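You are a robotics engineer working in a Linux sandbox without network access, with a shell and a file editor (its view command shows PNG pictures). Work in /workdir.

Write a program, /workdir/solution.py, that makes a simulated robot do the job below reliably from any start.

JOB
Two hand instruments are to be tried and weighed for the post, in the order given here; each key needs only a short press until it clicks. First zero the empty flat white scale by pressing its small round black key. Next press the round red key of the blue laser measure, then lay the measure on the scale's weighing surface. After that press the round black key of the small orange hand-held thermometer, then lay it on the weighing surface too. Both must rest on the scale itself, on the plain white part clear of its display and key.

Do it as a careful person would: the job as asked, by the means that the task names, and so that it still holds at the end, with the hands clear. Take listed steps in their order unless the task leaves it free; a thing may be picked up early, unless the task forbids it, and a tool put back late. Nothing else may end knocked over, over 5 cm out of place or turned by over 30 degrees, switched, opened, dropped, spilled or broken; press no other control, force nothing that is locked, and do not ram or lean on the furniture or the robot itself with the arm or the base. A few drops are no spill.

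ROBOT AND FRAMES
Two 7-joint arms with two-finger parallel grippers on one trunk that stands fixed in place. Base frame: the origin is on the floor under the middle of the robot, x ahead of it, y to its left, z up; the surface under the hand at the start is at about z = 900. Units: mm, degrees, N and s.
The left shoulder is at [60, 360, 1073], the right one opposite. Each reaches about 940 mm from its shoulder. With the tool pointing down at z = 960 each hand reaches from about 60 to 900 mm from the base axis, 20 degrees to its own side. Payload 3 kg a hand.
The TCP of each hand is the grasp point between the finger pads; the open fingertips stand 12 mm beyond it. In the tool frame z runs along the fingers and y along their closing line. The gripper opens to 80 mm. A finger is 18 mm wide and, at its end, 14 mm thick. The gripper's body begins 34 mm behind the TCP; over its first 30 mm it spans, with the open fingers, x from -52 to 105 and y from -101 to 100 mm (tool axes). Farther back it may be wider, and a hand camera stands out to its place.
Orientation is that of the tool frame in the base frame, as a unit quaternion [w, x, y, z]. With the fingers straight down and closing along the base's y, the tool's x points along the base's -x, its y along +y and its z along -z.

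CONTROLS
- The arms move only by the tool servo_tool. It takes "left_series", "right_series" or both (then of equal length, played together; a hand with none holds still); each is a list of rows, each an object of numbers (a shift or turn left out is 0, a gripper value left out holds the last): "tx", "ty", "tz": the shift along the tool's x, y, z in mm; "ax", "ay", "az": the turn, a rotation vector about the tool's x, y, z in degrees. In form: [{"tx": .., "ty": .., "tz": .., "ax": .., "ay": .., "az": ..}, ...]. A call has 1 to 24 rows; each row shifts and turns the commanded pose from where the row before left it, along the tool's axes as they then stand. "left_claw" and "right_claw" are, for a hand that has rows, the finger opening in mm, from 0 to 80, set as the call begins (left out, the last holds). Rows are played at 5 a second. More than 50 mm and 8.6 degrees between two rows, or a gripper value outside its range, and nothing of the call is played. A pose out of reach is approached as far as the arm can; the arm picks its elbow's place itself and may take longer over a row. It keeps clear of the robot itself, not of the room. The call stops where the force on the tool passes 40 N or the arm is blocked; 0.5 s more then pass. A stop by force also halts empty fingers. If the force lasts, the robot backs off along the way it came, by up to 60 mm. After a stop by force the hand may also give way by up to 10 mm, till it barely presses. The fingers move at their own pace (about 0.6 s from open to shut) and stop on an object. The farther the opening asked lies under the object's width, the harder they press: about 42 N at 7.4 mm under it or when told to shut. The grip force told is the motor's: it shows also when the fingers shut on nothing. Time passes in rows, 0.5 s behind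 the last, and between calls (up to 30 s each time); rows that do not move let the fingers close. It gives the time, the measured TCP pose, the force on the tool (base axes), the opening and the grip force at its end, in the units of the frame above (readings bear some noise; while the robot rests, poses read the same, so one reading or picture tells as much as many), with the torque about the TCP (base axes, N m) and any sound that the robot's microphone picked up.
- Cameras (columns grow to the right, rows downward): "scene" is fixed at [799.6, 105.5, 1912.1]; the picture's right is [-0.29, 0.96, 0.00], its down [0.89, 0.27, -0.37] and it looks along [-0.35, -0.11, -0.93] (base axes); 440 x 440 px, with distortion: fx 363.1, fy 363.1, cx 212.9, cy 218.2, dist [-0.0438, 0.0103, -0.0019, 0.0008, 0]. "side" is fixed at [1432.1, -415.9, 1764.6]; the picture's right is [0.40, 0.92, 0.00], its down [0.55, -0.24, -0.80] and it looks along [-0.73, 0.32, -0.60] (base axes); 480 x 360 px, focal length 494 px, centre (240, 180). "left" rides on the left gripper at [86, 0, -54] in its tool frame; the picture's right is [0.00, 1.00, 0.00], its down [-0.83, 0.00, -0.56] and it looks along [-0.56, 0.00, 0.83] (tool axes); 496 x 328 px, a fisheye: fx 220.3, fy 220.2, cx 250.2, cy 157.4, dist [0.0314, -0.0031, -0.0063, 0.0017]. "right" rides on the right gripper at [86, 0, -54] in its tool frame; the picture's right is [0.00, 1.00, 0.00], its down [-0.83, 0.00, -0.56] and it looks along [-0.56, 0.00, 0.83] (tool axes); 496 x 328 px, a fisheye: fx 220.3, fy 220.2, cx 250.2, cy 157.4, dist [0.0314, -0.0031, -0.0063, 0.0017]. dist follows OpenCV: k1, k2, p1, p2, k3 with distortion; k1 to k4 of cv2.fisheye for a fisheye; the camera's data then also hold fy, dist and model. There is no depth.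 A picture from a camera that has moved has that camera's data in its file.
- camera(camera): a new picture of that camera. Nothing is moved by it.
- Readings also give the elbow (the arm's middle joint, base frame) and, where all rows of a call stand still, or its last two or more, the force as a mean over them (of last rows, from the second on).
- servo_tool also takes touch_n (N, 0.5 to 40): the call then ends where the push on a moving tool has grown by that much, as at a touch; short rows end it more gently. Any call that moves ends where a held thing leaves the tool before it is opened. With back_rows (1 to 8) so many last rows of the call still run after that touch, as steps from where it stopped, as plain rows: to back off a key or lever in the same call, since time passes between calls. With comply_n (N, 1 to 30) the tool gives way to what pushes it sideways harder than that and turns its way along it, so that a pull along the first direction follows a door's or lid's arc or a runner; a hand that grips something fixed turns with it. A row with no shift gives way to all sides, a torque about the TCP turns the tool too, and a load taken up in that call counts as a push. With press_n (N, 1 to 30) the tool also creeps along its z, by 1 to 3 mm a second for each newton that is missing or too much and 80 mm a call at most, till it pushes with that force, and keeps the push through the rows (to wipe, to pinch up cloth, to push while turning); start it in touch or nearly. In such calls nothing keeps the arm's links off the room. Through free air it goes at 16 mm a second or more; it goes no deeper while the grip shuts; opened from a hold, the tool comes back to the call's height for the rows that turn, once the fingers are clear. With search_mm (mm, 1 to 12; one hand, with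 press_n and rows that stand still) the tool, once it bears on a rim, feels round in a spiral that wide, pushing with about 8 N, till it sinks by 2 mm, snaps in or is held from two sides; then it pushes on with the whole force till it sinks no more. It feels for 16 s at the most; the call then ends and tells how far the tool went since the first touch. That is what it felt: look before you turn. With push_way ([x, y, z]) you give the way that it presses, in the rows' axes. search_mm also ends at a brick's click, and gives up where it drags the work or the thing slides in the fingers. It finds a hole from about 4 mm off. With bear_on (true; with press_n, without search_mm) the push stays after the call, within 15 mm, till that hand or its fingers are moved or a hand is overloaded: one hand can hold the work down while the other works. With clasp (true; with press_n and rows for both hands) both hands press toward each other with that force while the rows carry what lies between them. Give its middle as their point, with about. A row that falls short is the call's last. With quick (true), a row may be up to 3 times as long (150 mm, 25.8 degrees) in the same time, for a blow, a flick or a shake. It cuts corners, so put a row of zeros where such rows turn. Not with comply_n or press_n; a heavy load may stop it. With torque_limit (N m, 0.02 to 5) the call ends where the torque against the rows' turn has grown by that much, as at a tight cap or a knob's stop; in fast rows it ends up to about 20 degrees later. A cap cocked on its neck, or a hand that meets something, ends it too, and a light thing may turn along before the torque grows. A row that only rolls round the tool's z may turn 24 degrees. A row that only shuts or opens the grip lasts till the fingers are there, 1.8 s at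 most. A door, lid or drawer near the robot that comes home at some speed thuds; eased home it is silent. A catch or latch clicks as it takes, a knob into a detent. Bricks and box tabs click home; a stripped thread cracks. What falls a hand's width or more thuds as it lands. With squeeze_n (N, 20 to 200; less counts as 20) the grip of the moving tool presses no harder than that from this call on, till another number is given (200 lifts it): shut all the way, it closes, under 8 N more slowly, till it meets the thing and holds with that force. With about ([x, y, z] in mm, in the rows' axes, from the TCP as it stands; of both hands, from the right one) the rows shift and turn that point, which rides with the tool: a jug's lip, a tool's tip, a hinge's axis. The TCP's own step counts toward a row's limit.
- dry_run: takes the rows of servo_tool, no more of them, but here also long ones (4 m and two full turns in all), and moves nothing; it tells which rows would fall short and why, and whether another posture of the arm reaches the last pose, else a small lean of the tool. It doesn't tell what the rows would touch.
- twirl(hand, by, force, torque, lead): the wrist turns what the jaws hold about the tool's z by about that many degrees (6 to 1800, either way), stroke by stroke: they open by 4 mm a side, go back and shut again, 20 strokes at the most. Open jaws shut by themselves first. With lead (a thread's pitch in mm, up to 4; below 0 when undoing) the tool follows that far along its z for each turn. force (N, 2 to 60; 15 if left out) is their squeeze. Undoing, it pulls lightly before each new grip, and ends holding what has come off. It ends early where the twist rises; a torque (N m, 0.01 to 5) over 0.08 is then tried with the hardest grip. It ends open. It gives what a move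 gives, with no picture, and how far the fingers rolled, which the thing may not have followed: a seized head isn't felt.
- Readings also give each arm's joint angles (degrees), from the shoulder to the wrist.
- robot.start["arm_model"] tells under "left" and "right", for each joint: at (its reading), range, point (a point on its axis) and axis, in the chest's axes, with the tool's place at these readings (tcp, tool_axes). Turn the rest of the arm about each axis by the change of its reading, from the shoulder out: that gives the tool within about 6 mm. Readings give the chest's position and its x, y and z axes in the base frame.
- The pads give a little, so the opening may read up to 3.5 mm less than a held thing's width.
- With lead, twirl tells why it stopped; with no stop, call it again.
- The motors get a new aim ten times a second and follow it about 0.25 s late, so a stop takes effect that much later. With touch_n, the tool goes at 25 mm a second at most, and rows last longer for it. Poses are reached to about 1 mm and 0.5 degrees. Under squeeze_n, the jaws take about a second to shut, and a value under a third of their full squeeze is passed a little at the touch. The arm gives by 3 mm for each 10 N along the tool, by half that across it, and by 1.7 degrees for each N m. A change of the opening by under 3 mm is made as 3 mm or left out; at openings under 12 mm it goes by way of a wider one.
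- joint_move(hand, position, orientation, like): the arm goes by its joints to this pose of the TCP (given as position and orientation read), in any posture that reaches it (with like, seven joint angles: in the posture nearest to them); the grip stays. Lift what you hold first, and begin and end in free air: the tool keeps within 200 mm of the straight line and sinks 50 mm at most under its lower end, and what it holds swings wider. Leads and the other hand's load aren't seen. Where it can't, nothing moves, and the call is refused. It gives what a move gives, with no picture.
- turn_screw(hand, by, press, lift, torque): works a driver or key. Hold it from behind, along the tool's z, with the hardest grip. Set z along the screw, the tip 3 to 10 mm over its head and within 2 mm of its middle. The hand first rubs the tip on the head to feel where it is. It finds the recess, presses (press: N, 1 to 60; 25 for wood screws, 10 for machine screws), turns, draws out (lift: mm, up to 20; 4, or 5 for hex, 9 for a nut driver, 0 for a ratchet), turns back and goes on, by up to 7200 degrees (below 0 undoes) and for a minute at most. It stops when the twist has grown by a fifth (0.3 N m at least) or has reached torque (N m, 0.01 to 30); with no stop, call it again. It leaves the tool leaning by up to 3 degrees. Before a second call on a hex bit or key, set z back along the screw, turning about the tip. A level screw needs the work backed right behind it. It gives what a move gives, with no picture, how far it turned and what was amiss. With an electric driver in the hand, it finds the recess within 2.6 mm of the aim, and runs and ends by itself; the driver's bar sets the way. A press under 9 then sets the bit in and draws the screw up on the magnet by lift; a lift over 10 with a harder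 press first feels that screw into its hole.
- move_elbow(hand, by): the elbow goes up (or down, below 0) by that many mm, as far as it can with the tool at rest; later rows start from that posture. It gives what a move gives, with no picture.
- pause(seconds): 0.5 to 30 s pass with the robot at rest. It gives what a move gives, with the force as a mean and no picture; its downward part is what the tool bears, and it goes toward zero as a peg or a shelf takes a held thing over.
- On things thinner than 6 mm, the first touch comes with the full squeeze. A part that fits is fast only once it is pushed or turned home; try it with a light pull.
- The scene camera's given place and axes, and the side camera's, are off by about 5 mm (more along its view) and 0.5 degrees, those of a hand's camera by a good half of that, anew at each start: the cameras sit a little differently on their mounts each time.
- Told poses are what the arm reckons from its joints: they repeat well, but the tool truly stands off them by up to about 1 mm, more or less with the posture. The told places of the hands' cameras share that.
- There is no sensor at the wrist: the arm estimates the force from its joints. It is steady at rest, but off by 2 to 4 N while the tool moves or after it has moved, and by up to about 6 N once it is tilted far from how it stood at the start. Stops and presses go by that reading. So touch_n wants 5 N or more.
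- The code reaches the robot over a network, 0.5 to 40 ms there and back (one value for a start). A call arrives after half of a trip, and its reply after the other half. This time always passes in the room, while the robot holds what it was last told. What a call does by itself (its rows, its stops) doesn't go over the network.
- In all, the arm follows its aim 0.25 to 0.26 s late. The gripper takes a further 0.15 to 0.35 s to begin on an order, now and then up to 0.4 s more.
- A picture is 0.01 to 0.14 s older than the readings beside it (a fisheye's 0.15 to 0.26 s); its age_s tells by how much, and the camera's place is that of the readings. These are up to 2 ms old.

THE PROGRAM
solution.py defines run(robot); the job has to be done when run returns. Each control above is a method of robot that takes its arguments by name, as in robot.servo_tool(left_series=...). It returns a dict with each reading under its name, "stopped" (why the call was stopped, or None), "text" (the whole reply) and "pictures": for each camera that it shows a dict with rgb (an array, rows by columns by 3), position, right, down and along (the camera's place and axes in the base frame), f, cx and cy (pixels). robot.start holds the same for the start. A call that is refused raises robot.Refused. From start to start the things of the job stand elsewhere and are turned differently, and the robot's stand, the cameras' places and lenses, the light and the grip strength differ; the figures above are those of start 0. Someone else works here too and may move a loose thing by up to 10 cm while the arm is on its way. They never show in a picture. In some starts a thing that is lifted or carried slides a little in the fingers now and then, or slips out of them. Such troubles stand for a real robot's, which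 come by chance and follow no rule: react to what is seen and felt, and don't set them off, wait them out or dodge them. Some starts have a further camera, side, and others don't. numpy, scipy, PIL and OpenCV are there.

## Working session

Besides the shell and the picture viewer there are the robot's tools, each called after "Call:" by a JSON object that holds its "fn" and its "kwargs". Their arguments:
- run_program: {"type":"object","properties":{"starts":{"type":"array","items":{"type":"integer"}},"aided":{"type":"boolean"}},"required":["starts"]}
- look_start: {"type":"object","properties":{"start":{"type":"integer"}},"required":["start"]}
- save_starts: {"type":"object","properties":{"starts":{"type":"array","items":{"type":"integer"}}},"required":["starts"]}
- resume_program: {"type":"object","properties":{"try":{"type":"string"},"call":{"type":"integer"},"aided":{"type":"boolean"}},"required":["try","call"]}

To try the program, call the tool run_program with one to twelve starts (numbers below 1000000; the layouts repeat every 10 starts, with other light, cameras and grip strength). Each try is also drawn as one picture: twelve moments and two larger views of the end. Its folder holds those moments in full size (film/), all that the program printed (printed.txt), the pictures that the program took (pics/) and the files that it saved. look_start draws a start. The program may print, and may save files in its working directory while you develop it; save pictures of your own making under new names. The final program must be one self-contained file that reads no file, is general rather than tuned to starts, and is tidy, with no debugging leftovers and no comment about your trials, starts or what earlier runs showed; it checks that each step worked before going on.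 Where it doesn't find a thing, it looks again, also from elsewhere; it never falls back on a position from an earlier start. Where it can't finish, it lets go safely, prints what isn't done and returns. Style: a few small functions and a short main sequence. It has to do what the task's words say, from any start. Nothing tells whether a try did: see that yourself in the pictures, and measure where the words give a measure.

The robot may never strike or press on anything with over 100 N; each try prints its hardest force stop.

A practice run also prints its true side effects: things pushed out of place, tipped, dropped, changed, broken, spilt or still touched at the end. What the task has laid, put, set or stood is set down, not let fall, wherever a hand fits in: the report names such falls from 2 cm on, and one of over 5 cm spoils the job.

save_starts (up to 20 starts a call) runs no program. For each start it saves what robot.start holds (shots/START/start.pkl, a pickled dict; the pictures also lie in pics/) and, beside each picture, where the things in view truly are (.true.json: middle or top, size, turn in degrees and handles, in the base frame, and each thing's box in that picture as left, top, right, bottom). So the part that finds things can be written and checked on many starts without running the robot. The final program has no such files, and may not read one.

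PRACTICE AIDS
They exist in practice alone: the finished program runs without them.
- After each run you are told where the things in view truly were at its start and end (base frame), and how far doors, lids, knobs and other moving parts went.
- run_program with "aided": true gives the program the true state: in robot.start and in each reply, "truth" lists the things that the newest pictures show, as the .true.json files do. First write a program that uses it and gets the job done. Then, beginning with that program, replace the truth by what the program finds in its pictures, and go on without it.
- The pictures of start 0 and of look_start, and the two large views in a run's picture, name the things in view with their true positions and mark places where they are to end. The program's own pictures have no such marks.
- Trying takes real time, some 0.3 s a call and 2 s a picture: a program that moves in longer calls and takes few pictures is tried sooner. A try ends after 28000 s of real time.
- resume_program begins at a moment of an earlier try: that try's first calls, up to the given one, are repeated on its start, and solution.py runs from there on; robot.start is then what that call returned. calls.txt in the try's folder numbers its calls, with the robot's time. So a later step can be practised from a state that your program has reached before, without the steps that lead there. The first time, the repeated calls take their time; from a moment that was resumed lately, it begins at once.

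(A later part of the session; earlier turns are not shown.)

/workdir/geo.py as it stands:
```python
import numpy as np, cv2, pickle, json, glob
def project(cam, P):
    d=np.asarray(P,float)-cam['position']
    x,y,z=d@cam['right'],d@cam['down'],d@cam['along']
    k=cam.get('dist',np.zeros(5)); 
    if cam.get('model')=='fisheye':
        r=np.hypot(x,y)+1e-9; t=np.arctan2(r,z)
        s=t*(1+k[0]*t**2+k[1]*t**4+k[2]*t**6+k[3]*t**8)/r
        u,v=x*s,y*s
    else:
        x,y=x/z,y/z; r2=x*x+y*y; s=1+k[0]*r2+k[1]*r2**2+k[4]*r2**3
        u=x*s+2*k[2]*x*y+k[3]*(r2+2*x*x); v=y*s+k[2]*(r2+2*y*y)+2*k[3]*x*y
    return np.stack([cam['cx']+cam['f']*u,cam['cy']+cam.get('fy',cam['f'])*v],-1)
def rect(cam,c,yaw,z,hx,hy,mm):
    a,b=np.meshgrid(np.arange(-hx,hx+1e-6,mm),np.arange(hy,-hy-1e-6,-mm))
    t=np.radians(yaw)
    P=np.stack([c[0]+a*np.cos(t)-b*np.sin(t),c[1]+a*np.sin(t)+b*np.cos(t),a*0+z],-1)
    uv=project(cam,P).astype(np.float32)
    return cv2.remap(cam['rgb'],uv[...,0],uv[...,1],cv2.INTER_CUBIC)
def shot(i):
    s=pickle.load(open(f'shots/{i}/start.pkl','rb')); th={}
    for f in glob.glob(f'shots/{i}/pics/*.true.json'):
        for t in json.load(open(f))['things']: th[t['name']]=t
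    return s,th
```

View /workdir/v/m1.png

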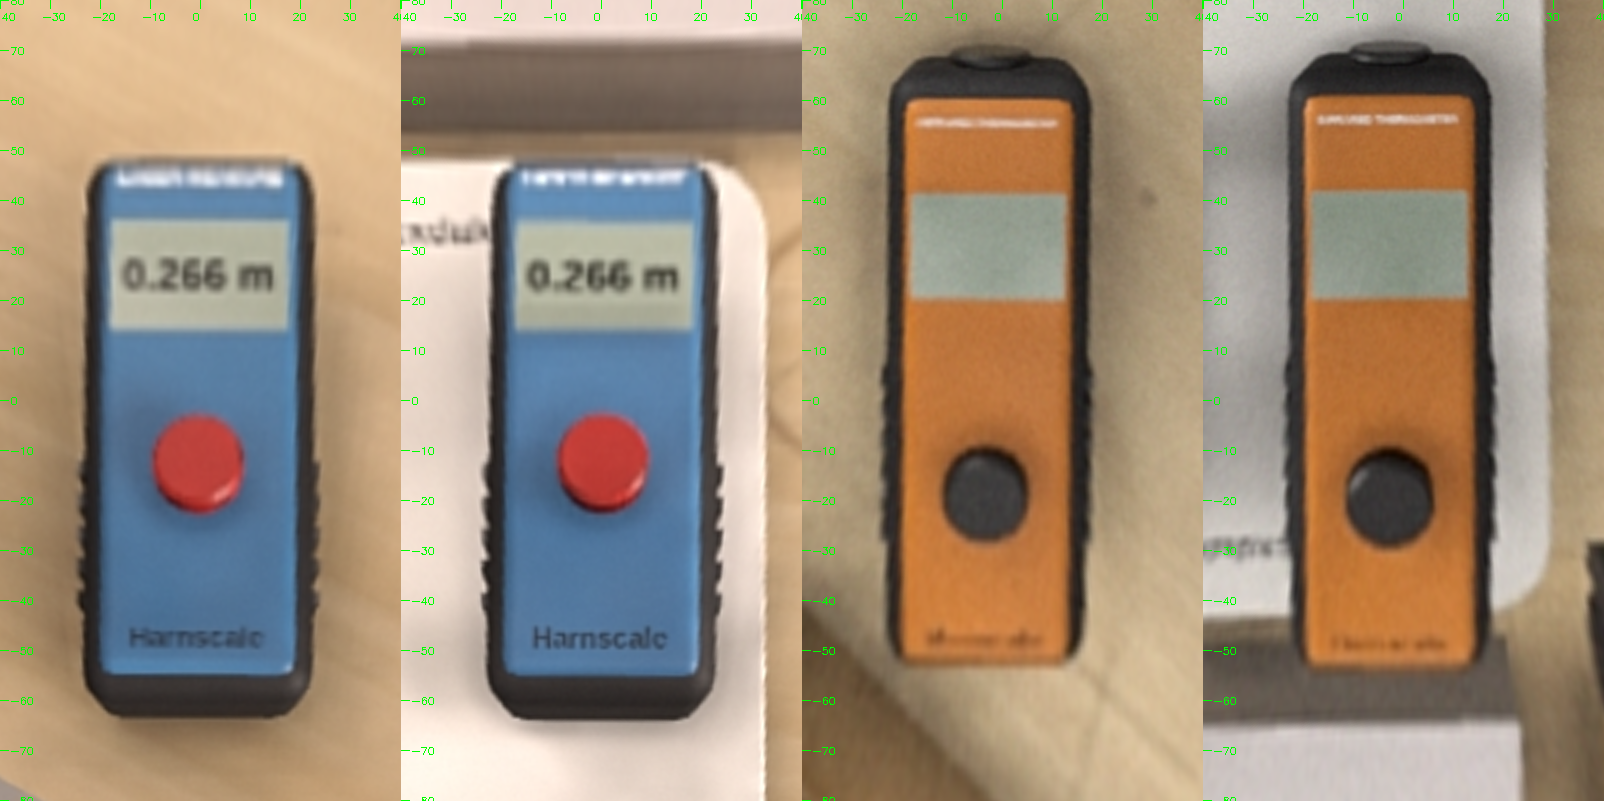

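View /workdir/v/m2.png

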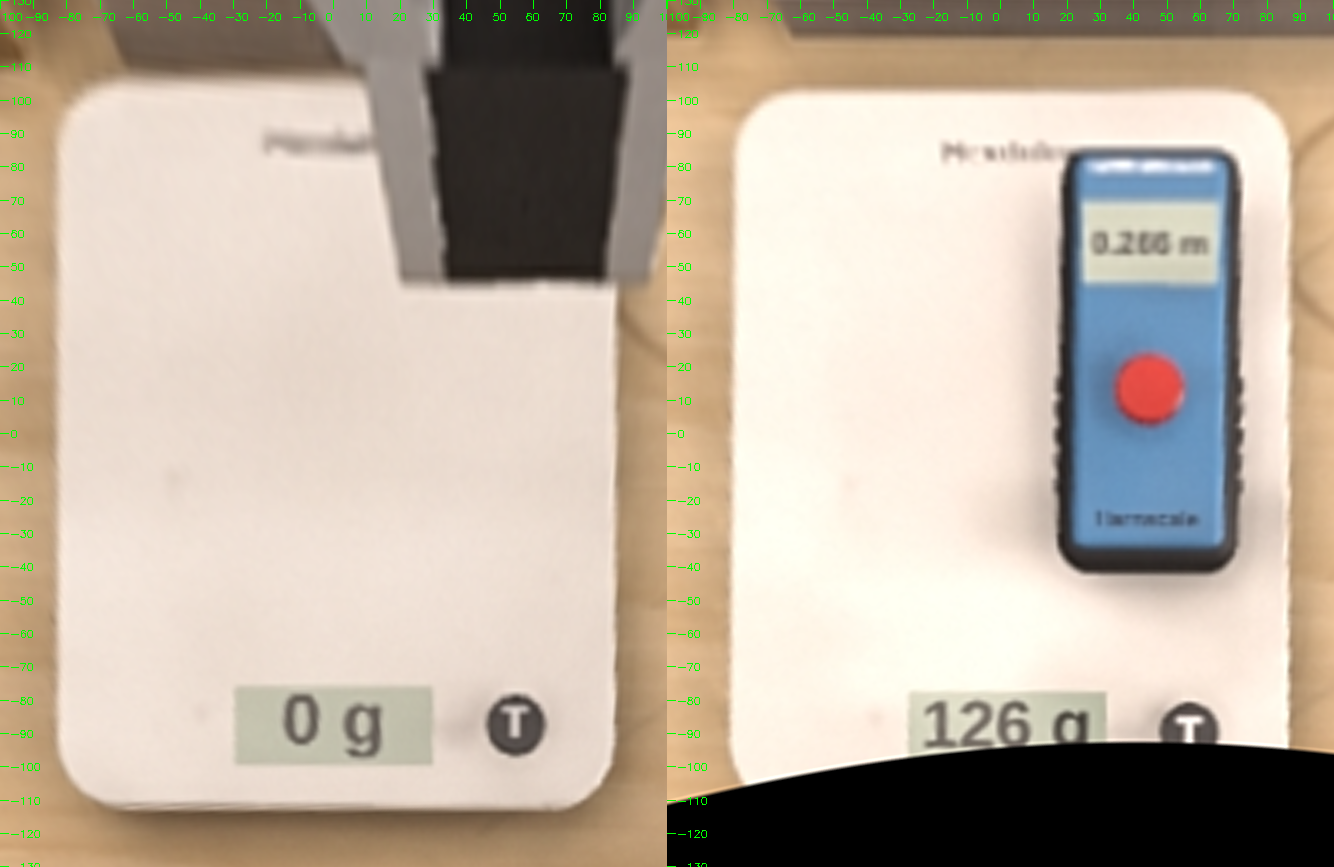

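```bash
cd /workdir; cat > vis.py <<'E'
import numpy as np, cv2
from dataclasses import dataclass
from typing import Callable
from scipy.spatial.transform import Rotation
from scipy.optimize import least_squares
from geo import project

BENCH_Z=900.

@dataclass(frozen=True)
class Thing:
    name: str
    size: tuple
    face: tuple
    display: tuple
    key: tuple
    key_rise: float
    tint: Callable

SCALE=Thing('scale',(170,220,18),(0,0,168,218,20),(0,-86,60,24,0),(55,-86,18,18,9),3,lambda r,g,b:b)
LASER=Thing('laser measure',(50,115,29),(0,0,39,104,2),(0,28,36,22,0),(0,-12.5,18,18,9),5,lambda r,g,b:b-r)
THERMO=Thing('thermometer',(45,130,33),(0,0,34,118,2),(0,28,31,22,0),(0,-20,17,17,8.5),5,lambda r,g,b:np.minimum(r-1.2*g,1.5*(g-b)))

def tinted(pic,thing):
    return np.maximum(thing.tint(*pic['rgb'].astype(np.float32).transpose(2,0,1)),0)

def sample(image,pic,P):
    uv=project(pic,P).astype(np.float32)
    return cv2.remap(image,uv[...,0],uv[...,1],cv2.INTER_LINEAR)

def inside(shape,x,y):
    cx,cy,w,l,r=shape
    dx,dy=np.abs(x-cx)-w/2+r,np.abs(y-cy)-l/2+r
    return np.hypot(np.maximum(dx,0),np.maximum(dy,0))<=r

def outline(shape,n=12):
    cx,cy,w,l,r=shape
    if 2*r>=w:
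        a=np.arange(2*n)*np.pi/n
        N=np.c_[np.cos(a),np.sin(a)]
        return N*r+(cx,cy),N
    t=np.linspace(-.85,.85,n)
    P,N=[],[]
    for s in(-1,1):
        P+=[np.c_[t*0+s*w/2,t*(l/2-r)],np.c_[t*(w/2-r),t*0+s*l/2]]
        N+=[np.tile((s,0),(n,1)),np.tile((0,s),(n,1))]
    return np.vstack(P)+(cx,cy),np.vstack(N)

def candidates(pic,thing,z,centre=(680,0),half=(300,650),mm=3,n=4):
    x,y=np.meshgrid(np.arange(-half[0],half[0],mm)+centre[0],np.arange(-half[1],half[1],mm)+centre[1],indexing='ij')
    top=sample(tinted(pic,thing),pic,np.dstack([x,y,x*0+z]))
    r=int(np.hypot(*thing.size[:2])/2/mm)+3
    a,b=np.mgrid[-r:r+1,-r:r+1]*mm
    best=np.zeros(top.shape); ang=best.copy()
    for yaw in range(0,360,6):
        c,s=np.cos(np.radians(yaw)),np.sin(np.radians(yaw))
        u,v=c*a+s*b,c*b-s*a
        mask=inside((0,0,thing.face[2]+14,thing.face[3]+14,4),u,v)
        t=inside(thing.face,u,v)&~inside(thing.display,u,v)&~inside(thing.key,u,v)
        t=(t-t[mask].mean())*mask; t/=np.linalg.norm(t)
        m=mask/mask.sum()
        f=lambda i,k:cv2.filter2D(i,-1,k.astype(np.float32))
        var=np.maximum(f(top*top,m)-f(top,m)**2,0)+25
        sc=f(top,t)/np.sqrt(var*mask.sum())
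        ang[sc>best]=yaw; best=np.maximum(best,sc)
    out=[]
    for _ in range(n):
        i=np.unravel_index(best.argmax(),best.shape)
        out.append((best[i],np.array([x[i],y[i],z]),Rotation.from_euler('z',ang[i],degrees=True)))
        best[np.hypot(x-x[i],y-y[i])<25]=0
    return out

def fit(pic,thing,p,R,stiff=(0,0,.1,.3,.3,0),reaches=(8,5,3,2)):
    image=tinted(pic,thing)
    P,N,part=[],[],[]
    for k,(shape,sign,z) in enumerate(((thing.face,1,0),(thing.display,-1,0),(thing.key,-1,thing.key_rise*.6))):
        a,b=outline(shape)
        P.append(np.c_[a,np.full(len(a),z)]); N.append(np.c_[b*sign,np.zeros(len(a))]); part+=[k]*len(a)
    P,N,part=np.vstack(P),np.vstack(N),np.array(part)
    x=np.zeros(6)
    def pose(x): return p+x[:3],Rotation.from_rotvec(x[3:],degrees=True)*R
    def pix(x,Q):
        q,S=pose(x); return project(pic,Q@S.as_matrix().T+q)
    for reach in reaches:
        uv=pix(x,P)
        tang=pix(x,P+np.cross([0,0,1],N))-uv
        n=np.c_[tang[:,1],-tang[:,0]]; n/=np.linalg.norm(n,axis=1)[:,None]
        dn=((pix(x,P+N)-uv)*n).sum(1); n*=np.sign(dn)[:,None]; ppm=np.abs(dn)
        s=np.linspace(-1,1,41)*np.maximum(reach*ppm,2.5)[:,None]
        def at(o):
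            w=(uv[:,None]+n[:,None]*o[...,None]).astype(np.float32)
            return cv2.remap(image,w[...,0],w[...,1],cv2.INTER_LINEAR,borderMode=cv2.BORDER_REPLICATE)
        g=at(s-1)-at(s+1)
        j=(g*(1-.4*np.linspace(-1,1,41)**2)).argmax(1); I=np.arange(len(j))
        level=at(s-1)[I,j]
        ok=(g[I,j]>np.maximum(.1*level,6))&(j>0)&(j<40)
        target=uv+n*s[I,j][:,None]
        def res(x): return ((pix(x,P)-target)*n).sum(1)
        x=least_squares(lambda x:np.r_[res(x)[ok],x*(np.array(stiff)+.01)],x,loss='cauchy',f_scale=.7*reach/2,max_nfev=15).x
    good=ok&(np.abs(res(x))<np.maximum(1.,ppm*1.))
    return (*pose(x),[good[part==k].mean() for k in range(3)],res(x)/ppm,good,part,N)
E
cat > t1.py <<'E'
from geo import *; from vis import *
import time
names={SCALE:'grout scale',LASER:'laser measure',THERMO:'infrared thermometer'}
np.set_printoptions(precision=2,suppress=True,linewidth=200)
for i in range(20):
    s,th=shot(i)
    for thing,cams in((SCALE,('right','left')),(LASER,('right',)),(THERMO,('left',))):
        T=th[names[thing]]; true=np.array([*T['centre'][:2],T['foot_top_z'][1]])
        for c in cams:
            pic=s['pictures'][c]; t0=time.time()
            C=candidates(pic,thing,900+thing.size[2]); t1=time.time()
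            F=[fit(pic,thing,p,R) for sc,p,R in C]
            k=int(np.argmax([np.mean(f[2]) for f in F])); p,R,q=F[k][:3]
            e=(R*Rotation.from_euler('z',-T['yaw'],degrees=True)).as_rotvec(degrees=True)
            print(i,thing.name[:5],c[0],k,np.array([c[0] for c in C]),p-true,e,np.array(q),np.array([np.mean(f[2]) for f in F]),round(t1-t0,2),round(time.time()-t1,2))
E
python3 t1.py
```

```text
0 scale r 0 [0.86 0.65 0.61 0.59] [-5.14 -5.35  1.43] [-0.72  1.34 -0.23] [1.   0.96 1.  ] [0.99 0.25 0.38 0.22] 0.64 0.06
0 scale l 0 [0.83 0.61 0.59 0.56] [-2.52 -0.94 -3.65] [-0.11  1.02  0.16] [1.   0.96 1.  ] [0.99 0.34 0.15 0.48] 0.64 0.07
0 laser r 0 [0.84 0.62 0.45 0.44] [-5.09 -1.33  0.61] [-0.5   0.12 -1.1 ] [0.9  0.75 0.54] [0.73 0.32 0.19 0.33] 0.63 0.08
0 therm l 0 [0.84 0.67 0.48 0.48] [ -9.74 -14.41  18.32] [-1.25  6.74  0.1 ] [0.98 0.98 0.96] [0.97 0.55 0.4  0.25] 0.65 0.08
1 scale r 0 [0.87 0.61 0.6  0.56] [-9.2  -1.54  6.66] [-0.19  1.    0.34] [1.   0.96 1.  ] [0.99 0.34 0.24 0.16] 0.67 0.07
1 scale l 0 [0.88 0.6  0.57 0.56] [-3.94  1.28  1.17] [-0.21  0.44  0.31] [1.   0.96 1.  ] [0.99 0.35 0.51 0.39] 0.65 0.08
1 laser r 0 [0.87 0.63 0.57 0.5 ] [-6.86  1.36  7.66] [-0.27  0.16 -0.02] [0.94 0.73 0.92] [0.86 0.36 0.33 0.38] 0.61 0.09
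1 therm l 0 [0.78 0.64 0.48 0.46] [-11.95  -7.08  12.35] [0.5  4.09 1.1 ] [0.73 0.42 0.96] [0.7  0.5  0.49 0.32] 0.64 0.08
2 scale r 0 [0.83 0.62 0.57 0.52] [-1.   -9.15  7.11] [-0.34  1.44 -0.22] [1.   0.94 1.  ] [0.98 0.26 0.33 0.52] 0.65 0.09
2 scale l 0 [0.78 0.57 0.51 0.5 ] [-7.8   0.32  7.31] [-0.97 -0.45  0.78] [0.94 0.79 1.  ] [0.91 0.45 0.41 0.49] 0.64 0.08
2 laser r 0 [0.81 0.65 0.51 0.41] [-1.56 -5.73  7.95] [ 0.71  3.03 -0.28] [0.83 0.75 0.38] [0.65 0.31 0.26 0.14] 0.6 0.08
2 therm l 0 [0.78 0.65 0.48 0.47] [-12.25   2.3   14.33] [-0.08  0.05 -0.04] [0.65 0.25 0.92] [0.6  0.39 0.51 0.33] 0.64 0.08
3 scale r 0 [0.87 0.64 0.59 0.58] [ 0.73 -3.72  5.18] [-0.76  0.23 -0.46] [1.   0.94 1.  ] [0.98 0.25 0.17 0.35] 0.65 0.07
3 scale l 0 [0.88 0.63 0.6  0.57] [-4.81 -0.39 -0.99] [-0.48  0.36  0.23] [1.   0.96 1.  ] [0.99 0.25 0.39 0.47] 0.65 0.07
3 laser r 0 [0.83 0.61 0.49 0.4 ] [-2.54 -1.87  9.53] [0.16 1.8  0.21] [0.96 0.71 0.71] [0.79 0.32 0.3  0.19] 0.63 0.08
3 therm l 0 [0.83 0.67 0.47 0.46] [-8.04  2.73 13.99] [3.17 1.04 0.38] [0.9  0.33 1.  ] [0.74 0.43 0.23 0.47] 0.65 0.08
4 scale r 0 [0.87 0.58 0.57 0.57] [-0.3  -5.09 -0.36] [-0.83  0.83 -0.29] [0.98 0.92 1.  ] [0.97 0.31 0.39 0.15] 0.65 0.07
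4 scale l 0 [0.88 0.61 0.56 0.54] [-4.05  1.54  2.63] [-0.36  0.21  0.31] [1.   0.96 1.  ] [0.99 0.27 0.47 0.35] 0.66 0.07
4 laser r 0 [0.81 0.62 0.5  0.41] [-1.53 -2.55 -2.1 ] [ 3.04  0.15 -1.02] [0.83 0.75 0.54] [0.71 0.33 0.22 0.19] 0.63 0.08
4 therm l 0 [0.81 0.66 0.51 0.47] [-12.28  -7.37  20.  ] [-3.48 -1.48 -0.4 ] [0.98 0.9  1.  ] [0.96 0.58 0.56 0.28] 0.64 0.09
5 scale r 0 [0.87 0.6  0.58 0.58] [-0.69 -4.6   5.33] [-0.5   0.7  -0.26] [0.98 0.96 1.  ] [0.98 0.16 0.51 0.39] 0.65 0.07
5 scale l 0 [0.82 0.57 0.56 0.56] [ 4.87  2.16 -7.36] [0.24 0.15 0.42] [1.   0.96 1.  ] [0.99 0.49 0.3  0.36] 0.66 0.08
5 laser r 0 [0.86 0.65 0.49 0.4 ] [-1.33  0.61  5.41] [1.28 1.37 0.32] [0.96 0.94 0.46] [0.78 0.31 0.3  0.14] 0.65 0.08
5 therm l 0 [0.84 0.67 0.49 0.48] [-2.85 -5.11  7.49] [-1.97 -1.94 -0.43] [0.94 0.73 1.  ] [0.89 0.53 0.56 0.32] 0.67 0.09
6 scale r 0 [0.85 0.6  0.56 0.55] [-1.68 -2.59  4.22] [ 0.24  1.72 -0.42] [0.98 0.92 1.  ] [0.97 0.33 0.35 0.46] 0.67 0.09
6 scale l 0 [0.9  0.59 0.57 0.56] [-1.47  0.98  1.26] [-0.22  0.32 -0.  ] [1.   0.94 1.  ] [0.98 0.24 0.32 0.16] 0.67 0.07
6 laser r 0 [0.82 0.67 0.5  0.39] [-5.76  2.77  2.84] [-0.54  1.03 -0.72] [0.98 0.92 0.5 ] [0.8  0.31 0.29 0.22] 0.65 0.08
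6 therm l 0 [0.8  0.65 0.52 0.5 ] [-16.33  -1.99  15.09] [-1.83  0.39 -0.89] [0.92 0.73 0.92] [0.85 0.6  0.53 0.52] 0.69 0.09
7 scale r 3 [0.53 0.52 0.51 0.5 ] [ -66.5  -571.79    9.43] [ 7.39 -8.18 94.82] [0.27 0.62 0.71] [0.25 0.47 0.44 0.53] 0.72 0.08
7 scale l 0 [0.58 0.58 0.55 0.53] [-4.09  0.6   2.1 ] [-0.09  0.04  0.21] [0.81 0.85 1.  ] [0.89 0.47 0.1  0.22] 0.73 0.07
7 laser r 0 [0.83 0.68 0.54 0.41] [-7.81  1.12  0.86] [0.03 1.83 0.65] [0.9  0.73 0.54] [0.72 0.34 0.32 0.17] 0.66 0.09
7 therm l 0 [0.74 0.62 0.5  0.47] [-12.96  -2.71   8.96] [ 0.3  -0.95 -0.51] [0.9  0.71 0.88] [0.83 0.58 0.53 0.42] 0.68 0.09
8 scale r 0 [0.88 0.6  0.58 0.57] [-5.72 -3.98  5.13] [-0.14  0.93 -0.18] [1.   0.98 1.  ] [0.99 0.22 0.47 0.49] 0.69 0.08
8 scale l 0 [0.88 0.56 0.56 0.55] [-6.26 -1.28 -1.26] [-0.26  0.3  -0.24] [1.   0.98 1.  ] [0.99 0.39 0.27 0.38] 0.69 0.09
8 laser r 0 [0.83 0.63 0.51 0.4 ] [-3.42  1.37  3.01] [-0.12  1.12 -1.16] [0.94 0.67 0.62] [0.74 0.32 0.32 0.18] 0.66 0.08
8 therm l 0 [0.82 0.66 0.52 0.5 ] [-17.27  -1.06  13.92] [1.65 0.07 0.57] [0.92 0.75 1.  ] [0.89 0.57 0.57 0.53] 0.67 0.08
9 scale r 0 [0.89 0.6  0.57 0.53] [-1.15 -8.92  3.72] [ 0.1   1.36 -0.1 ] [0.94 0.96 1.  ] [0.97 0.34 0.44 0.31] 0.65 0.09
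9 scale l 0 [0.89 0.59 0.55 0.54] [-1.25  1.23  0.8 ] [-0.26 -0.2   0.43] [0.98 0.94 1.  ] [0.97 0.16 0.4  0.31] 0.66 0.07
9 laser r 0 [0.84 0.63 0.46 0.41] [-4.67 -3.33  5.89] [ 1.69 -0.49  0.86] [0.96 0.62 0.58] [0.72 0.32 0.31 0.17] 0.6 0.08
9 therm l 0 [0.79 0.63 0.51 0.47] [-16.17 -14.44  31.11] [-3.05  2.93  0.32] [0.92 0.94 0.92] [0.92 0.47 0.6  0.52] 0.63 0.08
10 scale r 0 [0.87 0.65 0.6  0.59] [-5.37 -1.35  7.03] [-0.18  1.23 -0.01] [1.   0.94 1.  ] [0.98 0.28 0.32 0.39] 0.65 0.07
10 scale l 0 [0.79 0.6  0.59 0.57] [-2.07  1.95 -4.26] [-0.1   1.    0.33] [1.   0.94 1.  ] [0.98 0.26 0.15 0.55] 0.65 0.07
10 laser r 0 [0.87 0.62 0.49 0.41] [-5.95  3.48  8.05] [-0.32  0.78 -0.44] [1.   0.65 0.54] [0.73 0.31 0.29 0.15] 0.61 0.08
10 therm l 0 [0.85 0.68 0.51 0.44] [-8.09 -7.37 11.92] [-2.65  1.72 -0.36] [0.92 1.   1.  ] [0.97 0.58 0.24 0.56] 0.65 0.08
11 scale r 0 [0.89 0.66 0.66 0.61] [ 2.55 -4.75  1.89] [-0.15  1.36 -0.12] [0.96 0.96 1.  ] [0.97 0.25 0.25 0.31] 0.66 0.06
11 scale l 0 [0.88 0.57 0.56 0.55] [-6.19  0.08 -1.46] [-0.46  0.5  -0.1 ] [1.   0.94 1.  ] [0.98 0.29 0.35 0.44] 0.66 0.08
11 laser r 0 [0.85 0.63 0.51 0.41] [ 2.03 -0.54  2.18] [-0.13 -0.11 -0.16] [1.   0.94 0.67] [0.87 0.31 0.33 0.16] 0.63 0.08
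11 therm l 0 [0.8  0.66 0.48 0.47] [-8.82 -3.9   3.42] [-1.84  0.67 -1.61] [0.83 0.27 1.  ] [0.7  0.49 0.45 0.28] 0.68 0.08
12 scale r 0 [0.81 0.59 0.59 0.57] [-3.88 -8.26  1.92] [-0.93  1.8  -0.1 ] [1.   0.27 1.  ] [0.76 0.17 0.35 0.57] 0.65 0.07
12 scale l 0 [0.83 0.58 0.57 0.53] [ 0.74  4.7  -4.8 ] [-0.54 -0.14  0.28] [0.98 0.52 1.  ] [0.83 0.25 0.47 0.51] 0.65 0.07
12 laser r 0 [0.84 0.67 0.51 0.41] [-4.17 -4.53  3.53] [-0.3   3.34 -0.57] [0.88 0.75 0.46] [0.69 0.33 0.27 0.21] 0.61 0.08
12 therm l 0 [0.69 0.57 0.55 0.55] [-7.13  6.13 18.46] [6.99 0.52 0.14] [0.83 0.69 0.33] [0.62 0.35 0.59 0.53] 0.65 0.09
13 scale r 0 [0.88 0.64 0.6  0.59] [-4.31 -4.43  3.81] [-0.85  1.4  -0.23] [1.   0.94 1.  ] [0.98 0.26 0.42 0.17] 0.65 0.07
13 scale l 0 [0.87 0.58 0.57 0.52] [-6.54 -4.09 -3.83] [-0.15 -0.04 -0.22] [1.   0.94 1.  ] [0.98 0.29 0.32 0.32] 0.65 0.08
13 laser r 0 [0.84 0.61 0.48 0.4 ] [-6.32 -2.45  7.24] [0.15 2.02 0.3 ] [1.   0.71 0.71] [0.81 0.33 0.32 0.19] 0.62 0.07
13 therm l 0 [0.8  0.64 0.48 0.47] [-13.34  -6.31  10.61] [ 3.33 -0.34  0.62] [0.92 0.56 0.96] [0.81 0.47 0.39 0.28] 0.65 0.08
14 scale r 0 [0.89 0.59 0.59 0.57] [-0.38 -6.14  6.17] [-1.01  1.   -0.57] [1.   0.94 1.  ] [0.98 0.3  0.33 0.45] 0.68 0.07
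14 scale l 0 [0.69 0.59 0.55 0.55] [ -2.18 -12.02  -4.07] [-2.52  2.09 -1.15] [0.77 0.92 0.96] [0.88 0.35 0.34 0.35] 0.67 0.08
14 laser r 0 [0.81 0.59 0.52 0.42] [-2.18 -2.43  4.74] [ 1.06  0.16 -2.04] [0.83 0.75 0.67] [0.75 0.33 0.26 0.21] 0.65 0.08
14 therm l 0 [0.79 0.64 0.48 0.48] [-16.07 -13.9   17.77] [-1.89  0.24 -1.4 ] [0.92 0.69 0.79] [0.8  0.54 0.47 0.38] 0.68 0.08
15 scale r 0 [0.86 0.59 0.57 0.55] [-2.97 -5.91  2.79] [-0.56  1.56 -0.31] [1.   0.98 1.  ] [0.99 0.34 0.33 0.56] 0.72 0.08
15 scale l 0 [0.89 0.59 0.59 0.56] [-3.22  4.68 -0.62] [-0.01  0.23  0.18] [1.   0.94 1.  ] [0.98 0.16 0.44 0.45] 0.69 0.07
15 laser r 0 [0.86 0.64 0.48 0.4 ] [-3.85  0.82  4.36] [ 3.64  0.49 -0.  ] [0.85 0.75 0.46] [0.69 0.32 0.26 0.12] 0.64 0.09
15 therm l 0 [0.83 0.66 0.5  0.5 ] [-6.66 -2.16 11.7 ] [-2.35 -2.18 -0.23] [0.96 0.98 1.  ] [0.98 0.55 0.53 0.29] 0.67 0.09
16 scale r 0 [0.85 0.6  0.56 0.56] [-4.77 -9.03  2.17] [ 0.31  1.57 -0.02] [0.94 0.98 1.  ] [0.97 0.33 0.32 0.44] 0.67 0.08
16 scale l 0 [0.81 0.58 0.56 0.56] [-3.09  2.56 -6.73] [-0.09  0.86  0.3 ] [1. 1. 1.] [1.   0.2  0.37 0.48] 0.67 0.08
16 laser r 0 [0.82 0.68 0.5  0.38] [-8.09 -1.98  1.67] [-0.23  0.87 -0.63] [0.96 0.94 0.29] [0.73 0.31 0.3  0.19] 0.64 0.07
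16 therm l 0 [0.83 0.67 0.49 0.48] [-13.93   2.24   4.77] [-2.07 -0.77 -0.18] [0.92 0.77 1.  ] [0.9  0.65 0.32 0.52] 0.71 0.08
17 scale r 0 [0.82 0.59 0.57 0.55] [-9.1  -2.81 10.87] [-0.51  1.16 -0.04] [1.   0.77 1.  ] [0.92 0.33 0.33 0.39] 0.7 0.07
17 scale l 0 [0.64 0.59 0.56 0.49] [-9.03 -1.25  1.58] [ 0.26 -0.45  0.05] [0.96 0.83 1.  ] [0.93 0.47 0.2  0.35] 0.65 0.07
17 laser r 0 [0.81 0.67 0.53 0.38] [-7.31  2.12  8.18] [-0.96  1.52 -0.38] [0.88 0.75 0.67] [0.76 0.32 0.33 0.21] 0.61 0.08
17 therm l 0 [0.73 0.63 0.56 0.48] [-13.47  -4.75   5.72] [ 0.91 -1.11 -1.45] [0.77 0.71 0.83] [0.77 0.58 0.42 0.4 ] 0.63 0.08
18 scale r 0 [0.84 0.58 0.57 0.55] [-6.05 -4.83  8.56] [-0.07  1.44 -0.25] [1.   0.9  0.96] [0.95 0.3  0.47 0.45] 0.66 0.08
18 scale l 1 [0.5  0.49 0.49 0.49] [256.84  14.36  11.2 ] [  -9.05    3.54 -110.86] [0.4  0.1  0.71] [0.35 0.4  0.28 0.35] 0.65 0.09
18 laser r 0 [0.84 0.63 0.47 0.4 ] [-4.11  1.98  4.45] [ 0.19  0.66 -1.5 ] [0.9  0.75 0.54] [0.73 0.32 0.3  0.16] 0.62 0.08
18 therm l 0 [0.72 0.63 0.51 0.45] [ 21.8   -3.68 -14.25] [ 0.06 -3.17  1.17] [0.9  0.31 1.  ] [0.74 0.61 0.5  0.17] 0.64 0.08
19 scale r 0 [0.87 0.67 0.59 0.57] [-6.13 -6.84  8.53] [-0.8   1.24 -0.7 ] [1.   0.85 1.  ] [0.95 0.31 0.33 0.42] 0.64 0.07
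19 scale l 0 [0.82 0.64 0.63 0.59] [-1.43 -3.57 -0.4 ] [-1.14 -0.14  0.43] [1.   0.98 1.  ] [0.99 0.25 0.32 0.33] 0.65 0.08
19 laser r 0 [0.79 0.59 0.46 0.45] [-8.98 -0.53  7.91] [0.52 0.   2.62] [0.79 0.75 0.67] [0.74 0.33 0.29 0.47] 0.62 0.09
19 therm l 0 [0.79 0.66 0.46 0.45] [ -3.21 -13.63  14.98] [-2.09  3.5   0.84] [0.94 0.52 0.96] [0.81 0.56 0.2  0.41] 0.64 0.08
```

```bash
cd /workdir; cat > solution.py <<'E'
import numpy as np, pickle, re
from scipy.spatial.transform import Rotation as Rot

def down(yaw):
    return Rot.from_euler('z', yaw, degrees=True) * Rot.from_quat([0,1,0,0])

class Bot:
    def __init__(s, robot):
        s.r=robot; s.last=robot.start; s.truth={}; s.log=[]; s.note(robot.start,'left')
    def note(s, rep, h, tag=''):
        s.last={**s.last, **rep}
        for x in rep.get('truth') or []: s.truth[x['name']]=x
        if 'time_s' in rep and not tag.startswith('look'):
            extra=[l for l in rep['text'].split('\n') if not re.match('left|right|chest|time',l)]
            print(rep['time_s'],tag,rep[h+'_position'],rep[h+'_ft_force'],rep[h+'_opening'],rep[h+'_gripper_force'],rep['stopped'],extra)
        return rep
    def pose(s,h):
        w,x,y,z=s.last[h+'_orientation']
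        return np.array(s.last[h+'_position']), Rot.from_quat([x,y,z,w])
    def move(s,h,p,R,step=45,claw=None,extra=(),tag='',**kw):
        p0,R0=s.pose(h); p=np.array(p,float)
        rv=(R0.inv()*R).as_rotvec(degrees=True)
        n=int(max(1,np.ceil(np.linalg.norm(p-p0)/step),np.ceil(np.linalg.norm(rv)/8)))
        n=min(n,24-len(extra))
        rows=[]
        for i in range(n):
            Ri=R0*Rot.from_rotvec(rv*i/n,degrees=True)
            rows.append(dict(zip(('tx','ty','tz','ax','ay','az'),map(float,[*Ri.inv().apply((p-p0)/n),*(rv/n)]))))
        rows+=list(extra)
        a={h+'_series':rows,**kw}
        if claw is not None: a[h+'_claw']=claw
        return s.note(s.r.servo_tool(**a),h,tag)
    def look(s,h,tag,name):
        rep=s.note(s.r.camera(camera=h),h,'look '+tag)
        s.log.append((tag,h,rep['pictures'][h],dict(s.truth),s.pose(h),s.last[h+'_opening']))
        t=s.truth[name]; k=s.truth[KEYS[name]]
        print('   look',tag,t['centre'],t['yaw'],t['tilt'],t['foot_top_z'],k['centre'])
        return t,np.array(k['handles'][0])
KEYS={'grout scale':'grout scale tare button','laser measure':'laser measure key','infrared thermometer':'thermometer key'}

def press(b,h,name):
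    for attempt in range(4):
        t=b.truth[name]; k=np.array(b.truth[KEYS[name]]['handles'][0])
        for height in (130,50):
            for _ in range(4):
                R=down(t['yaw']%180-90)
                b.move(h,k+[0,0,height],R,claw=0,tag='above'); t,k2=b.look(h,f'{name} key {height}',name)
                same=np.linalg.norm(k2-k)<2; k=k2
                if same: break
        b.move(h,k+[0,0,22],R,tag='near')
        rep=b.move(h,k+[0,0,2],R,step=1.2,touch_n=8,back_rows=2,extra=[{'tz':-10},{'tz':-10}],tag='press')
        if 'click' in rep['text']: return
        b.move(h,k+[0,0,100],R); b.look(h,name+' missed',name)

def carry(b,h,name,side,width):
  for attempt in range(4):
    t=b.truth[name]
    for _ in range(4):
        c=np.array(t['centre']); R=down(t['yaw']%180-90); top=t['foot_top_z'][1]
        b.move(h,[c[0],c[1],top+70],R,claw=width+18,tag='pregrip'); t,k=b.look(h,name+' pregrip',name)
        if np.linalg.norm(c-t['centre'])<2: break
    z=t['foot_top_z'][0]+18
    b.move(h,[c[0],c[1],top+18],R,tag='pregrip2')
    b.move(h,[c[0],c[1],z],R,step=4,touch_n=8,tag='down')
    b.move(h,[c[0],c[1],z],R,claw=0,extra=[{}]*4,tag='grip'); b.look(h,name+' gripped',name)
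    pan=np.array(b.truth['grout scale pan']['top'])+[0,side*42,0]
    lost=False
    for tag,p,S,step in (('lifted',[c[0],c[1],960],R,10),('beside',[pan[0],pan[1]+side*110,960],down(0),20),('over',[pan[0],pan[1],952],down(0),20)):
        b.move(h,p,S,step=step,tag=tag); b.look(h,name+' '+tag,name)
        if b.last[h+'_opening']<width-8: lost=True; break
    if not lost:
        b.move(h,[pan[0],pan[1],928],down(0),step=1.5,touch_n=6,tag='lower'); b.look(h,name+' down',name)
    p,R=b.pose(h)
    b.move(h,p,R,claw=width+10,extra=[{}]*4,tag='open')
    b.move(h,p+[0,0,50],R,step=15,tag='up')
    b.move(h,p+[-40,0,160],R,tag='up',claw=80); t,k=b.look(h,name+' left high',name)
    if not lost: break
  b.move(h,[560,side*300,1220],down(0),tag='away'); b.look(h,name+' parked',name)

def run(robot):
    b=Bot(robot)
    try:
        for h,side,n in (('right',-1,'laser measure'),('left',1,'infrared thermometer')):
            b.move(h,[560,side*300,1220],down(0),tag='park'); b.look(h,'survey',n)
        press(b,'right','grout scale')
        p,R=b.pose('right'); b.move('right',p+[0,0,100],R)
        press(b,'right','laser measure')
        carry(b,'right','laser measure',-1,50)
        press(b,'left','infrared thermometer')
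        carry(b,'left','infrared thermometer',1,45)
    finally:
        pickle.dump([(a,h,p,t,(q[0],q[1].as_matrix()),o) for a,h,p,t,q,o in b.log],open('log.pkl','wb'))
E
```

```text
(no output)
```

Call:
{"fn": "run_program", "kwargs": {"starts": [1,2,3,4,5,6,7,8,9,10], "aided": true}}

```text
start 1: the program ran to its end; ended at 72 s after 63 calls; force stops 0; side effects: none; picture: runs/003_start1/film.png
truly, at the start (base frame, mm): grout scale tare button middle [574.0, -55.0, 919.0], slid to -0.0 (shut 0.0, open 2.0); laser measure key middle [603.0, -260.0, 932.0], slid to -0.0 (shut 0.0, open 3.0); laser measure middle [592.0, -255.0, 914.0], turned 64.0 degrees; grout scale pan top [678.0, 0.0, 918.0], turned -90.0 degrees; thermometer key middle [626.0, 370.0, 936.0], slid to -0.0 (shut 0.0, open 3.0); infrared thermometer middle [643.0, 359.0, 916.0], turned -122.0 degrees; first batten screw middle [835.0, 310.0, 956.0], slid to 0.0 (shut 0.0, open 29.0); second batten screw middle [835.0, 230.0, 956.0], slid to 0.0 (shut 0.0, open 29.0); fixing batten middle [835.0, 230.0, 920.0], turned -90.0 degrees; grout scale middle [660.0, 0.0, 909.0], turned -90.0 degrees; moisture meter switch middle [842.0, -347.0, 932.0], slid to 0.0 (shut 0.0, open 12.0); pipe detector switch middle [835.0, -438.0, 938.0], slid to 0.0 (shut 0.0, open 12.0); moisture meter middle [877.0, -351.0, 913.0], turned -96.0 degrees
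truly, at the end (base frame, mm): grout scale tare button middle [574.0, -55.0, 919.0], slid to -0.0 (shut 0.0, open 2.0); laser measure key middle [691.0, -43.0, 950.0], slid to -0.0 (shut 0.0, open 3.0); laser measure middle [679.0, -43.0, 932.0], turned 90.0 degrees; grout scale pan top [678.0, 0.0, 918.0], turned -90.0 degrees; thermometer key middle [658.0, 41.0, 954.0], slid to -0.0 (shut 0.0, open 3.0); infrared thermometer middle [678.0, 41.0, 934.0], turned -90.0 degrees; first batten screw middle [835.0, 310.0, 956.0], slid to 0.0 (shut 0.0, open 29.0); second batten screw middle [835.0, 230.0, 956.0], slid to 0.0 (shut 0.0, open 29.0); moisture meter switch middle [842.0, -347.0, 932.0], slid to 0.0 (shut 0.0, open 12.0); third batten screw middle [835.0, 150.0, 956.0], slid to 0.0 (shut 0.0, open 29.0); fixing batten middle [835.0, 230.0, 920.0], turned -90.0 degrees; pipe detector switch middle [835.0, -438.0, 938.0], slid to 0.0 (shut 0.0, open 12.0); moisture meter middle [877.0, -351.0, 913.0], turned -96.0 degrees; grout scale middle [660.0, 0.0, 909.0], turned -90.0 degrees
truly, parts that move: grout scale tare button slides from 0 (shut) to 2 (open) mm: -0 at the start, -0 to -0 on the way, -0 at the end; laser measure key slides from 0 (shut) to 3 (open) mm: -0 at the start, -0 to -0 on the way, -0 at the end; thermometer key slides from 0 (shut) to 3 (open) mm: -0 at the start, -0 to -0 on the way, -0 at the end; first batten screw slides from 0 (shut) to 29 (open) mm: 0 at the start, 0 to 0 on the way, 0 at the end; second batten screw slides from 0 (shut) to 29 (open) mm: 0 at the start, 0 to 0 on the way, 0 at the end; moisture meter switch slides from 0 (shut) to 12 (open) mm: 0 at the start, 0 to 0 on the way, 0 at the end; pipe detector switch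 slides from 0 (shut) to 12 (open) mm: 0 at the start, 0 to 0 on the way, 0 at the end; third batten screw slides from 0 (shut) to 29 (open) mm: 0 at the start, 0 to 0 on the way, 0 at the end
950.0]
43.6 above [624.9, 370.2, 1068.5] [0.1, -0.4, -0.6] 0.0 27.9 None []
   look infrared thermometer key 130 [643.0, 359.0, 916.0] -122.0 0 [900.0, 933.0] [626.0, 370.0, 936.0]
44.7 above [627.2, 370.4, 988.0] [-0.5, 0.1, 0.3] 0.0 27.8 None []
   look infrared thermometer key 50 [643.0, 359.0, 916.0] -122.0 0 [900.0, 933.0] [626.0, 370.0, 936.0]
45.5 near [625.8, 370.0, 960.7] [-1.6, 0.8, 0.6] 0.0 28.2 None []
49.8 press [625.4, 369.9, 967.4] [-0.3, -0.1, -1.4] 0.0 28.0 None ['a touch in row 14; it went on from row 19', 'heard: click']
51.0 pregrip [643.4, 358.6, 1003.0] [-0.5, 0.8, -0.7] 62.4 0.1 None []
   look infrared thermometer pregrip [643.0, 359.0, 916.0] -122.0 0 [900.0, 933.0] [626.0, 370.0, 936.0]
52.0 pregrip2 [643.0, 358.7, 951.4] [-0.9, -0.2, 1.5] 62.4 0.0 None []
54.3 down [643.3, 358.6, 917.8] [-0.3, 0.9, 1.4] 62.4 0.0 None []
55.8 grip [642.9, 359.5, 917.8] [-1.7, 0.7, 1.9] 45.1 35.9 None []
   look infrared thermometer gripped [644.0, 359.0, 917.0] -122.0 0 [900.0, 933.0] [627.0, 370.0, 936.0]
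57.4 lifted [643.4, 359.3, 960.0] [-1.0, -0.2, -2.1] 45.1 36.6 None []
   look infrared thermometer lifted [644.0, 359.0, 959.0] -122.0 0 [942.0, 976.0] [627.0, 370.0, 978.0]
60.1 beside [677.6, 151.2, 958.7] [-0.3, 2.1, -1.3] 45.1 35.5 None []
   look infrared thermometer beside [678.0, 151.0, 957.0] -90.0 0 [941.0, 974.0] [658.0, 151.0, 976.0]
61.9 over [678.8, 42.8, 951.7] [-0.5, -0.4, -0.9] 45.1 35.5 None []
   look infrared thermometer over [680.0, 43.0, 951.0] -90.0 0 [934.0, 967.0] [660.0, 43.0, 970.0]
65.4 lower [677.1, 41.1, 936.0] [-0.7, -0.2, 0.0] 45.1 36.3 stopped in row 15 (left hand): the force on the tool changed by as much as was asked; the commanded pose now lies on the row's line, as far along as the tool got ["stopped in row 15 (left hand): the force on the tool changed by as much as was asked; the commanded pose now lies on the row's line, as far along as the tool got"]
   look infrared thermometer down [678.0, 41.0, 935.0] -90.0 0 [918.0, 951.0] [658.0, 41.0, 954.0]
67.4 open [677.2, 41.1, 936.0] [-0.3, 0.5, 0.4] 55.1 0.0 None []
68.7 up [676.9, 41.2, 985.9] [-1.1, -0.7, 0.1] 55.1 0.0 None []
69.8 up [636.4, 41.5, 1095.7] [0.0, -0.5, 0.1] 79.9 0.0 None []
   look infrared thermometer left high [678.0, 41.0, 934.0] -90.0 0 [918.0, 951.0] [658.0, 41.0, 954.0]
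71.8 away [558.5, 299.7, 1220.0] [-0.2, -0.9, -0.2] 79.9 0.1 None []
   look infrared thermometer parked [678.0, 41.0, 934.0] -90.0 0 [918.0, 951.0] [658.0, 41.0, 954.0]

start 2: the program ran to its end; ended at 69 s after 63 calls; force stops 0; side effects: none; picture: runs/003_start2/film.png
truly, at the start (base frame, mm): grout scale tare button middle [624.0, -55.0, 919.0], slid to -0.0 (shut 0.0, open 2.0); laser measure key middle [679.0, -144.0, 932.0], slid to -0.0 (shut 0.0, open 3.0); laser measure middle [668.0, -140.0, 914.0], turned 73.0 degrees; grout scale pan top [728.0, 0.0, 918.0], turned -90.0 degrees; thermometer key middle [645.0, 221.0, 936.0], slid to -0.0 (shut 0.0, open 3.0); infrared thermometer middle [660.0, 208.0, 916.0], turned -131.0 degrees; moisture meter switch middle [892.0, -347.0, 932.0], slid to 0.0 (shut 0.0, open 12.0); pipe detector switch middle [885.0, -438.0, 938.0], slid to 0.0 (shut 0.0, open 12.0); grout scale middle [710.0, 0.0, 909.0], turned -90.0 degrees; moisture meter middle [927.0, -351.0, 913.0], turned -96.0 degrees; pipe detector middle [930.0, -435.0, 916.0], turned -87.0 degrees; first batten screw middle [885.0, 310.0, 956.0], slid to 0.0 (shut 0.0, open 29.0); second batten screw middle [885.0, 230.0, 956.0], slid to 0.0 (shut 0.0, open 29.0); marked side panel middle [935.0, -65.0, 909.0], turned -90.0 degrees; fixing batten middle [885.0, 230.0, 920.0], turned -90.0 degrees; third batten screw middle [885.0, 150.0, 956.0], slid to 0.0 (shut 0.0, open 29.0)
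truly, at the end (base frame, mm): grout scale tare button middle [624.0, -55.0, 919.0], slid to -0.0 (shut 0.0, open 2.0); laser measure key middle [740.0, -43.0, 950.0], slid to -0.0 (shut 0.0, open 3.0); laser measure middle [728.0, -43.0, 932.0], turned 90.0 degrees; grout scale pan top [728.0, 0.0, 918.0], turned -90.0 degrees; thermometer key middle [708.0, 42.0, 954.0], slid to -0.0 (shut 0.0, open 3.0); infrared thermometer middle [728.0, 42.0, 934.0], turned -90.0 degrees; first batten screw middle [885.0, 310.0, 956.0], slid to 0.0 (shut 0.0, open 29.0); second batten screw middle [885.0, 230.0, 956.0], slid to 0.0 (shut 0.0, open 29.0); moisture meter switch middle [892.0, -347.0, 932.0], slid to 0.0 (shut 0.0, open 12.0); third batten screw middle [885.0, 150.0, 956.0], slid to 0.0 (shut 0.0, open 29.0); fixing batten middle [885.0, 230.0, 920.0], turned -90.0 degrees
truly, parts that move: grout scale tare button slides from 0 (shut) to 2 (open) mm: -0 at the start, -0 to -0 on the way, -0 at the end; laser measure key slides from 0 (shut) to 3 (open) mm: -0 at the start, -0 to -0 on the way, -0 at the end; thermometer key slides from 0 (shut) to 3 (open) mm: -0 at the start, -0 to -0 on the way, -0 at the end; moisture meter switch slides from 0 (shut) to 12 (open) mm: 0 at the start, 0 to 0 on the way, 0 at the end; pipe detector switch slides from 0 (shut) to 12 (open) mm: 0 at the start, 0 to 0 on the way, 0 at the end; first batten screw slides from 0 (shut) to 29 (open) mm: 0 at the start, 0 to 0 on the way, 0 at the end; second batten screw slides from 0 (shut) to 29 (open) mm: 0 at the start, 0 to 0 on the way, 0 at the end; third batten screw slides from 0 (shut) to 29 (open) mm: 0 at the start, 0 to 0 on the way, 0 at the end
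0, 950.0]
41.7 above [644.6, 220.9, 1068.8] [0.6, -0.1, 0.1] 0.0 30.4 None []
   look infrared thermometer key 130 [660.0, 208.0, 916.0] -131.0 0 [900.0, 933.0] [645.0, 221.0, 936.0]
42.6 above [645.4, 220.3, 987.8] [0.2, -1.0, -0.4] 0.0 30.4 None []
   look infrared thermometer key 50 [660.0, 208.0, 916.0] -131.0 0 [900.0, 933.0] [645.0, 221.0, 936.0]
43.4 near [645.3, 221.4, 961.3] [-0.7, -0.2, -0.4] 0.0 31.0 None []
47.8 press [644.8, 221.7, 967.6] [0.3, -0.4, -0.4] 0.0 30.1 None ['a touch in row 15; it went on from row 19', 'heard: click']
49.1 pregrip [660.2, 208.0, 1002.8] [0.5, -0.1, -0.3] 62.7 0.0 None []
   look infrared thermometer pregrip [660.0, 208.0, 916.0] -131.0 0 [900.0, 933.0] [645.0, 221.0, 936.0]
50.0 pregrip2 [660.6, 207.3, 950.7] [-0.1, -0.5, -1.6] 62.7 0.0 None []
52.4 down [659.5, 207.8, 918.6] [0.2, -0.1, -0.9] 62.7 0.1 None []
53.9 grip [659.8, 208.1, 918.7] [0.6, 0.3, 1.4] 45.0 39.0 None []
   look infrared thermometer gripped [660.0, 208.0, 917.0] -131.0 0 [900.0, 933.0] [645.0, 221.0, 936.0]
55.5 lifted [660.1, 208.9, 959.5] [0.9, -0.4, -1.4] 45.0 39.0 None []
   look infrared thermometer lifted [660.0, 209.0, 957.0] -131.0 0 [940.0, 974.0] [645.0, 222.0, 976.0]
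57.3 beside [728.7, 151.4, 959.6] [0.1, -0.4, -1.6] 45.0 39.0 None []
   look infrared thermometer beside [729.0, 151.0, 957.0] -90.0 0 [940.0, 974.0] [709.0, 151.0, 976.0]
59.1 over [727.5, 42.3, 951.9] [0.2, -0.1, -1.6] 45.0 39.2 None []
   look infrared thermometer over [728.0, 42.0, 950.0] -90.0 0 [933.0, 966.0] [708.0, 42.0, 969.0]
62.4 lower [728.2, 42.3, 936.8] [-0.3, 0.0, 0.2] 45.0 38.9 stopped in row 14 (left hand): the force on the tool changed by as much as was asked; the commanded pose now lies on the row's line, as far along as the tool got ["stopped in row 14 (left hand): the force on the tool changed by as much as was asked; the commanded pose now lies on the row's line, as far along as the tool got"]
   look infrared thermometer down [729.0, 42.0, 935.0] -90.0 0 [918.0, 951.0] [709.0, 42.0, 954.0]
64.4 open [728.1, 42.4, 936.8] [-0.5, 0.0, 0.2] 55.1 0.0 None []
65.8 up [728.3, 42.5, 986.6] [0.4, 0.0, -2.0] 55.1 0.1 None []
67.2 up [687.1, 43.1, 1097.1] [1.1, 0.5, -0.9] 80.1 0.1 None []
   look infrared thermometer left high [728.0, 42.0, 934.0] -90.0 0 [918.0, 951.0] [708.0, 42.0, 954.0]
69.2 away [561.0, 299.7, 1219.1] [0.8, -1.8, -1.0] 80.1 0.0 None []
   look infrared thermometer parked [728.0, 42.0, 934.0] -90.0 0 [918.0, 951.0] [708.0, 42.0, 954.0]

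start 3: the program ran to its end; ended at 67 s after 63 calls; force stops 0; side effects: none; picture: runs/003_start3/film.png
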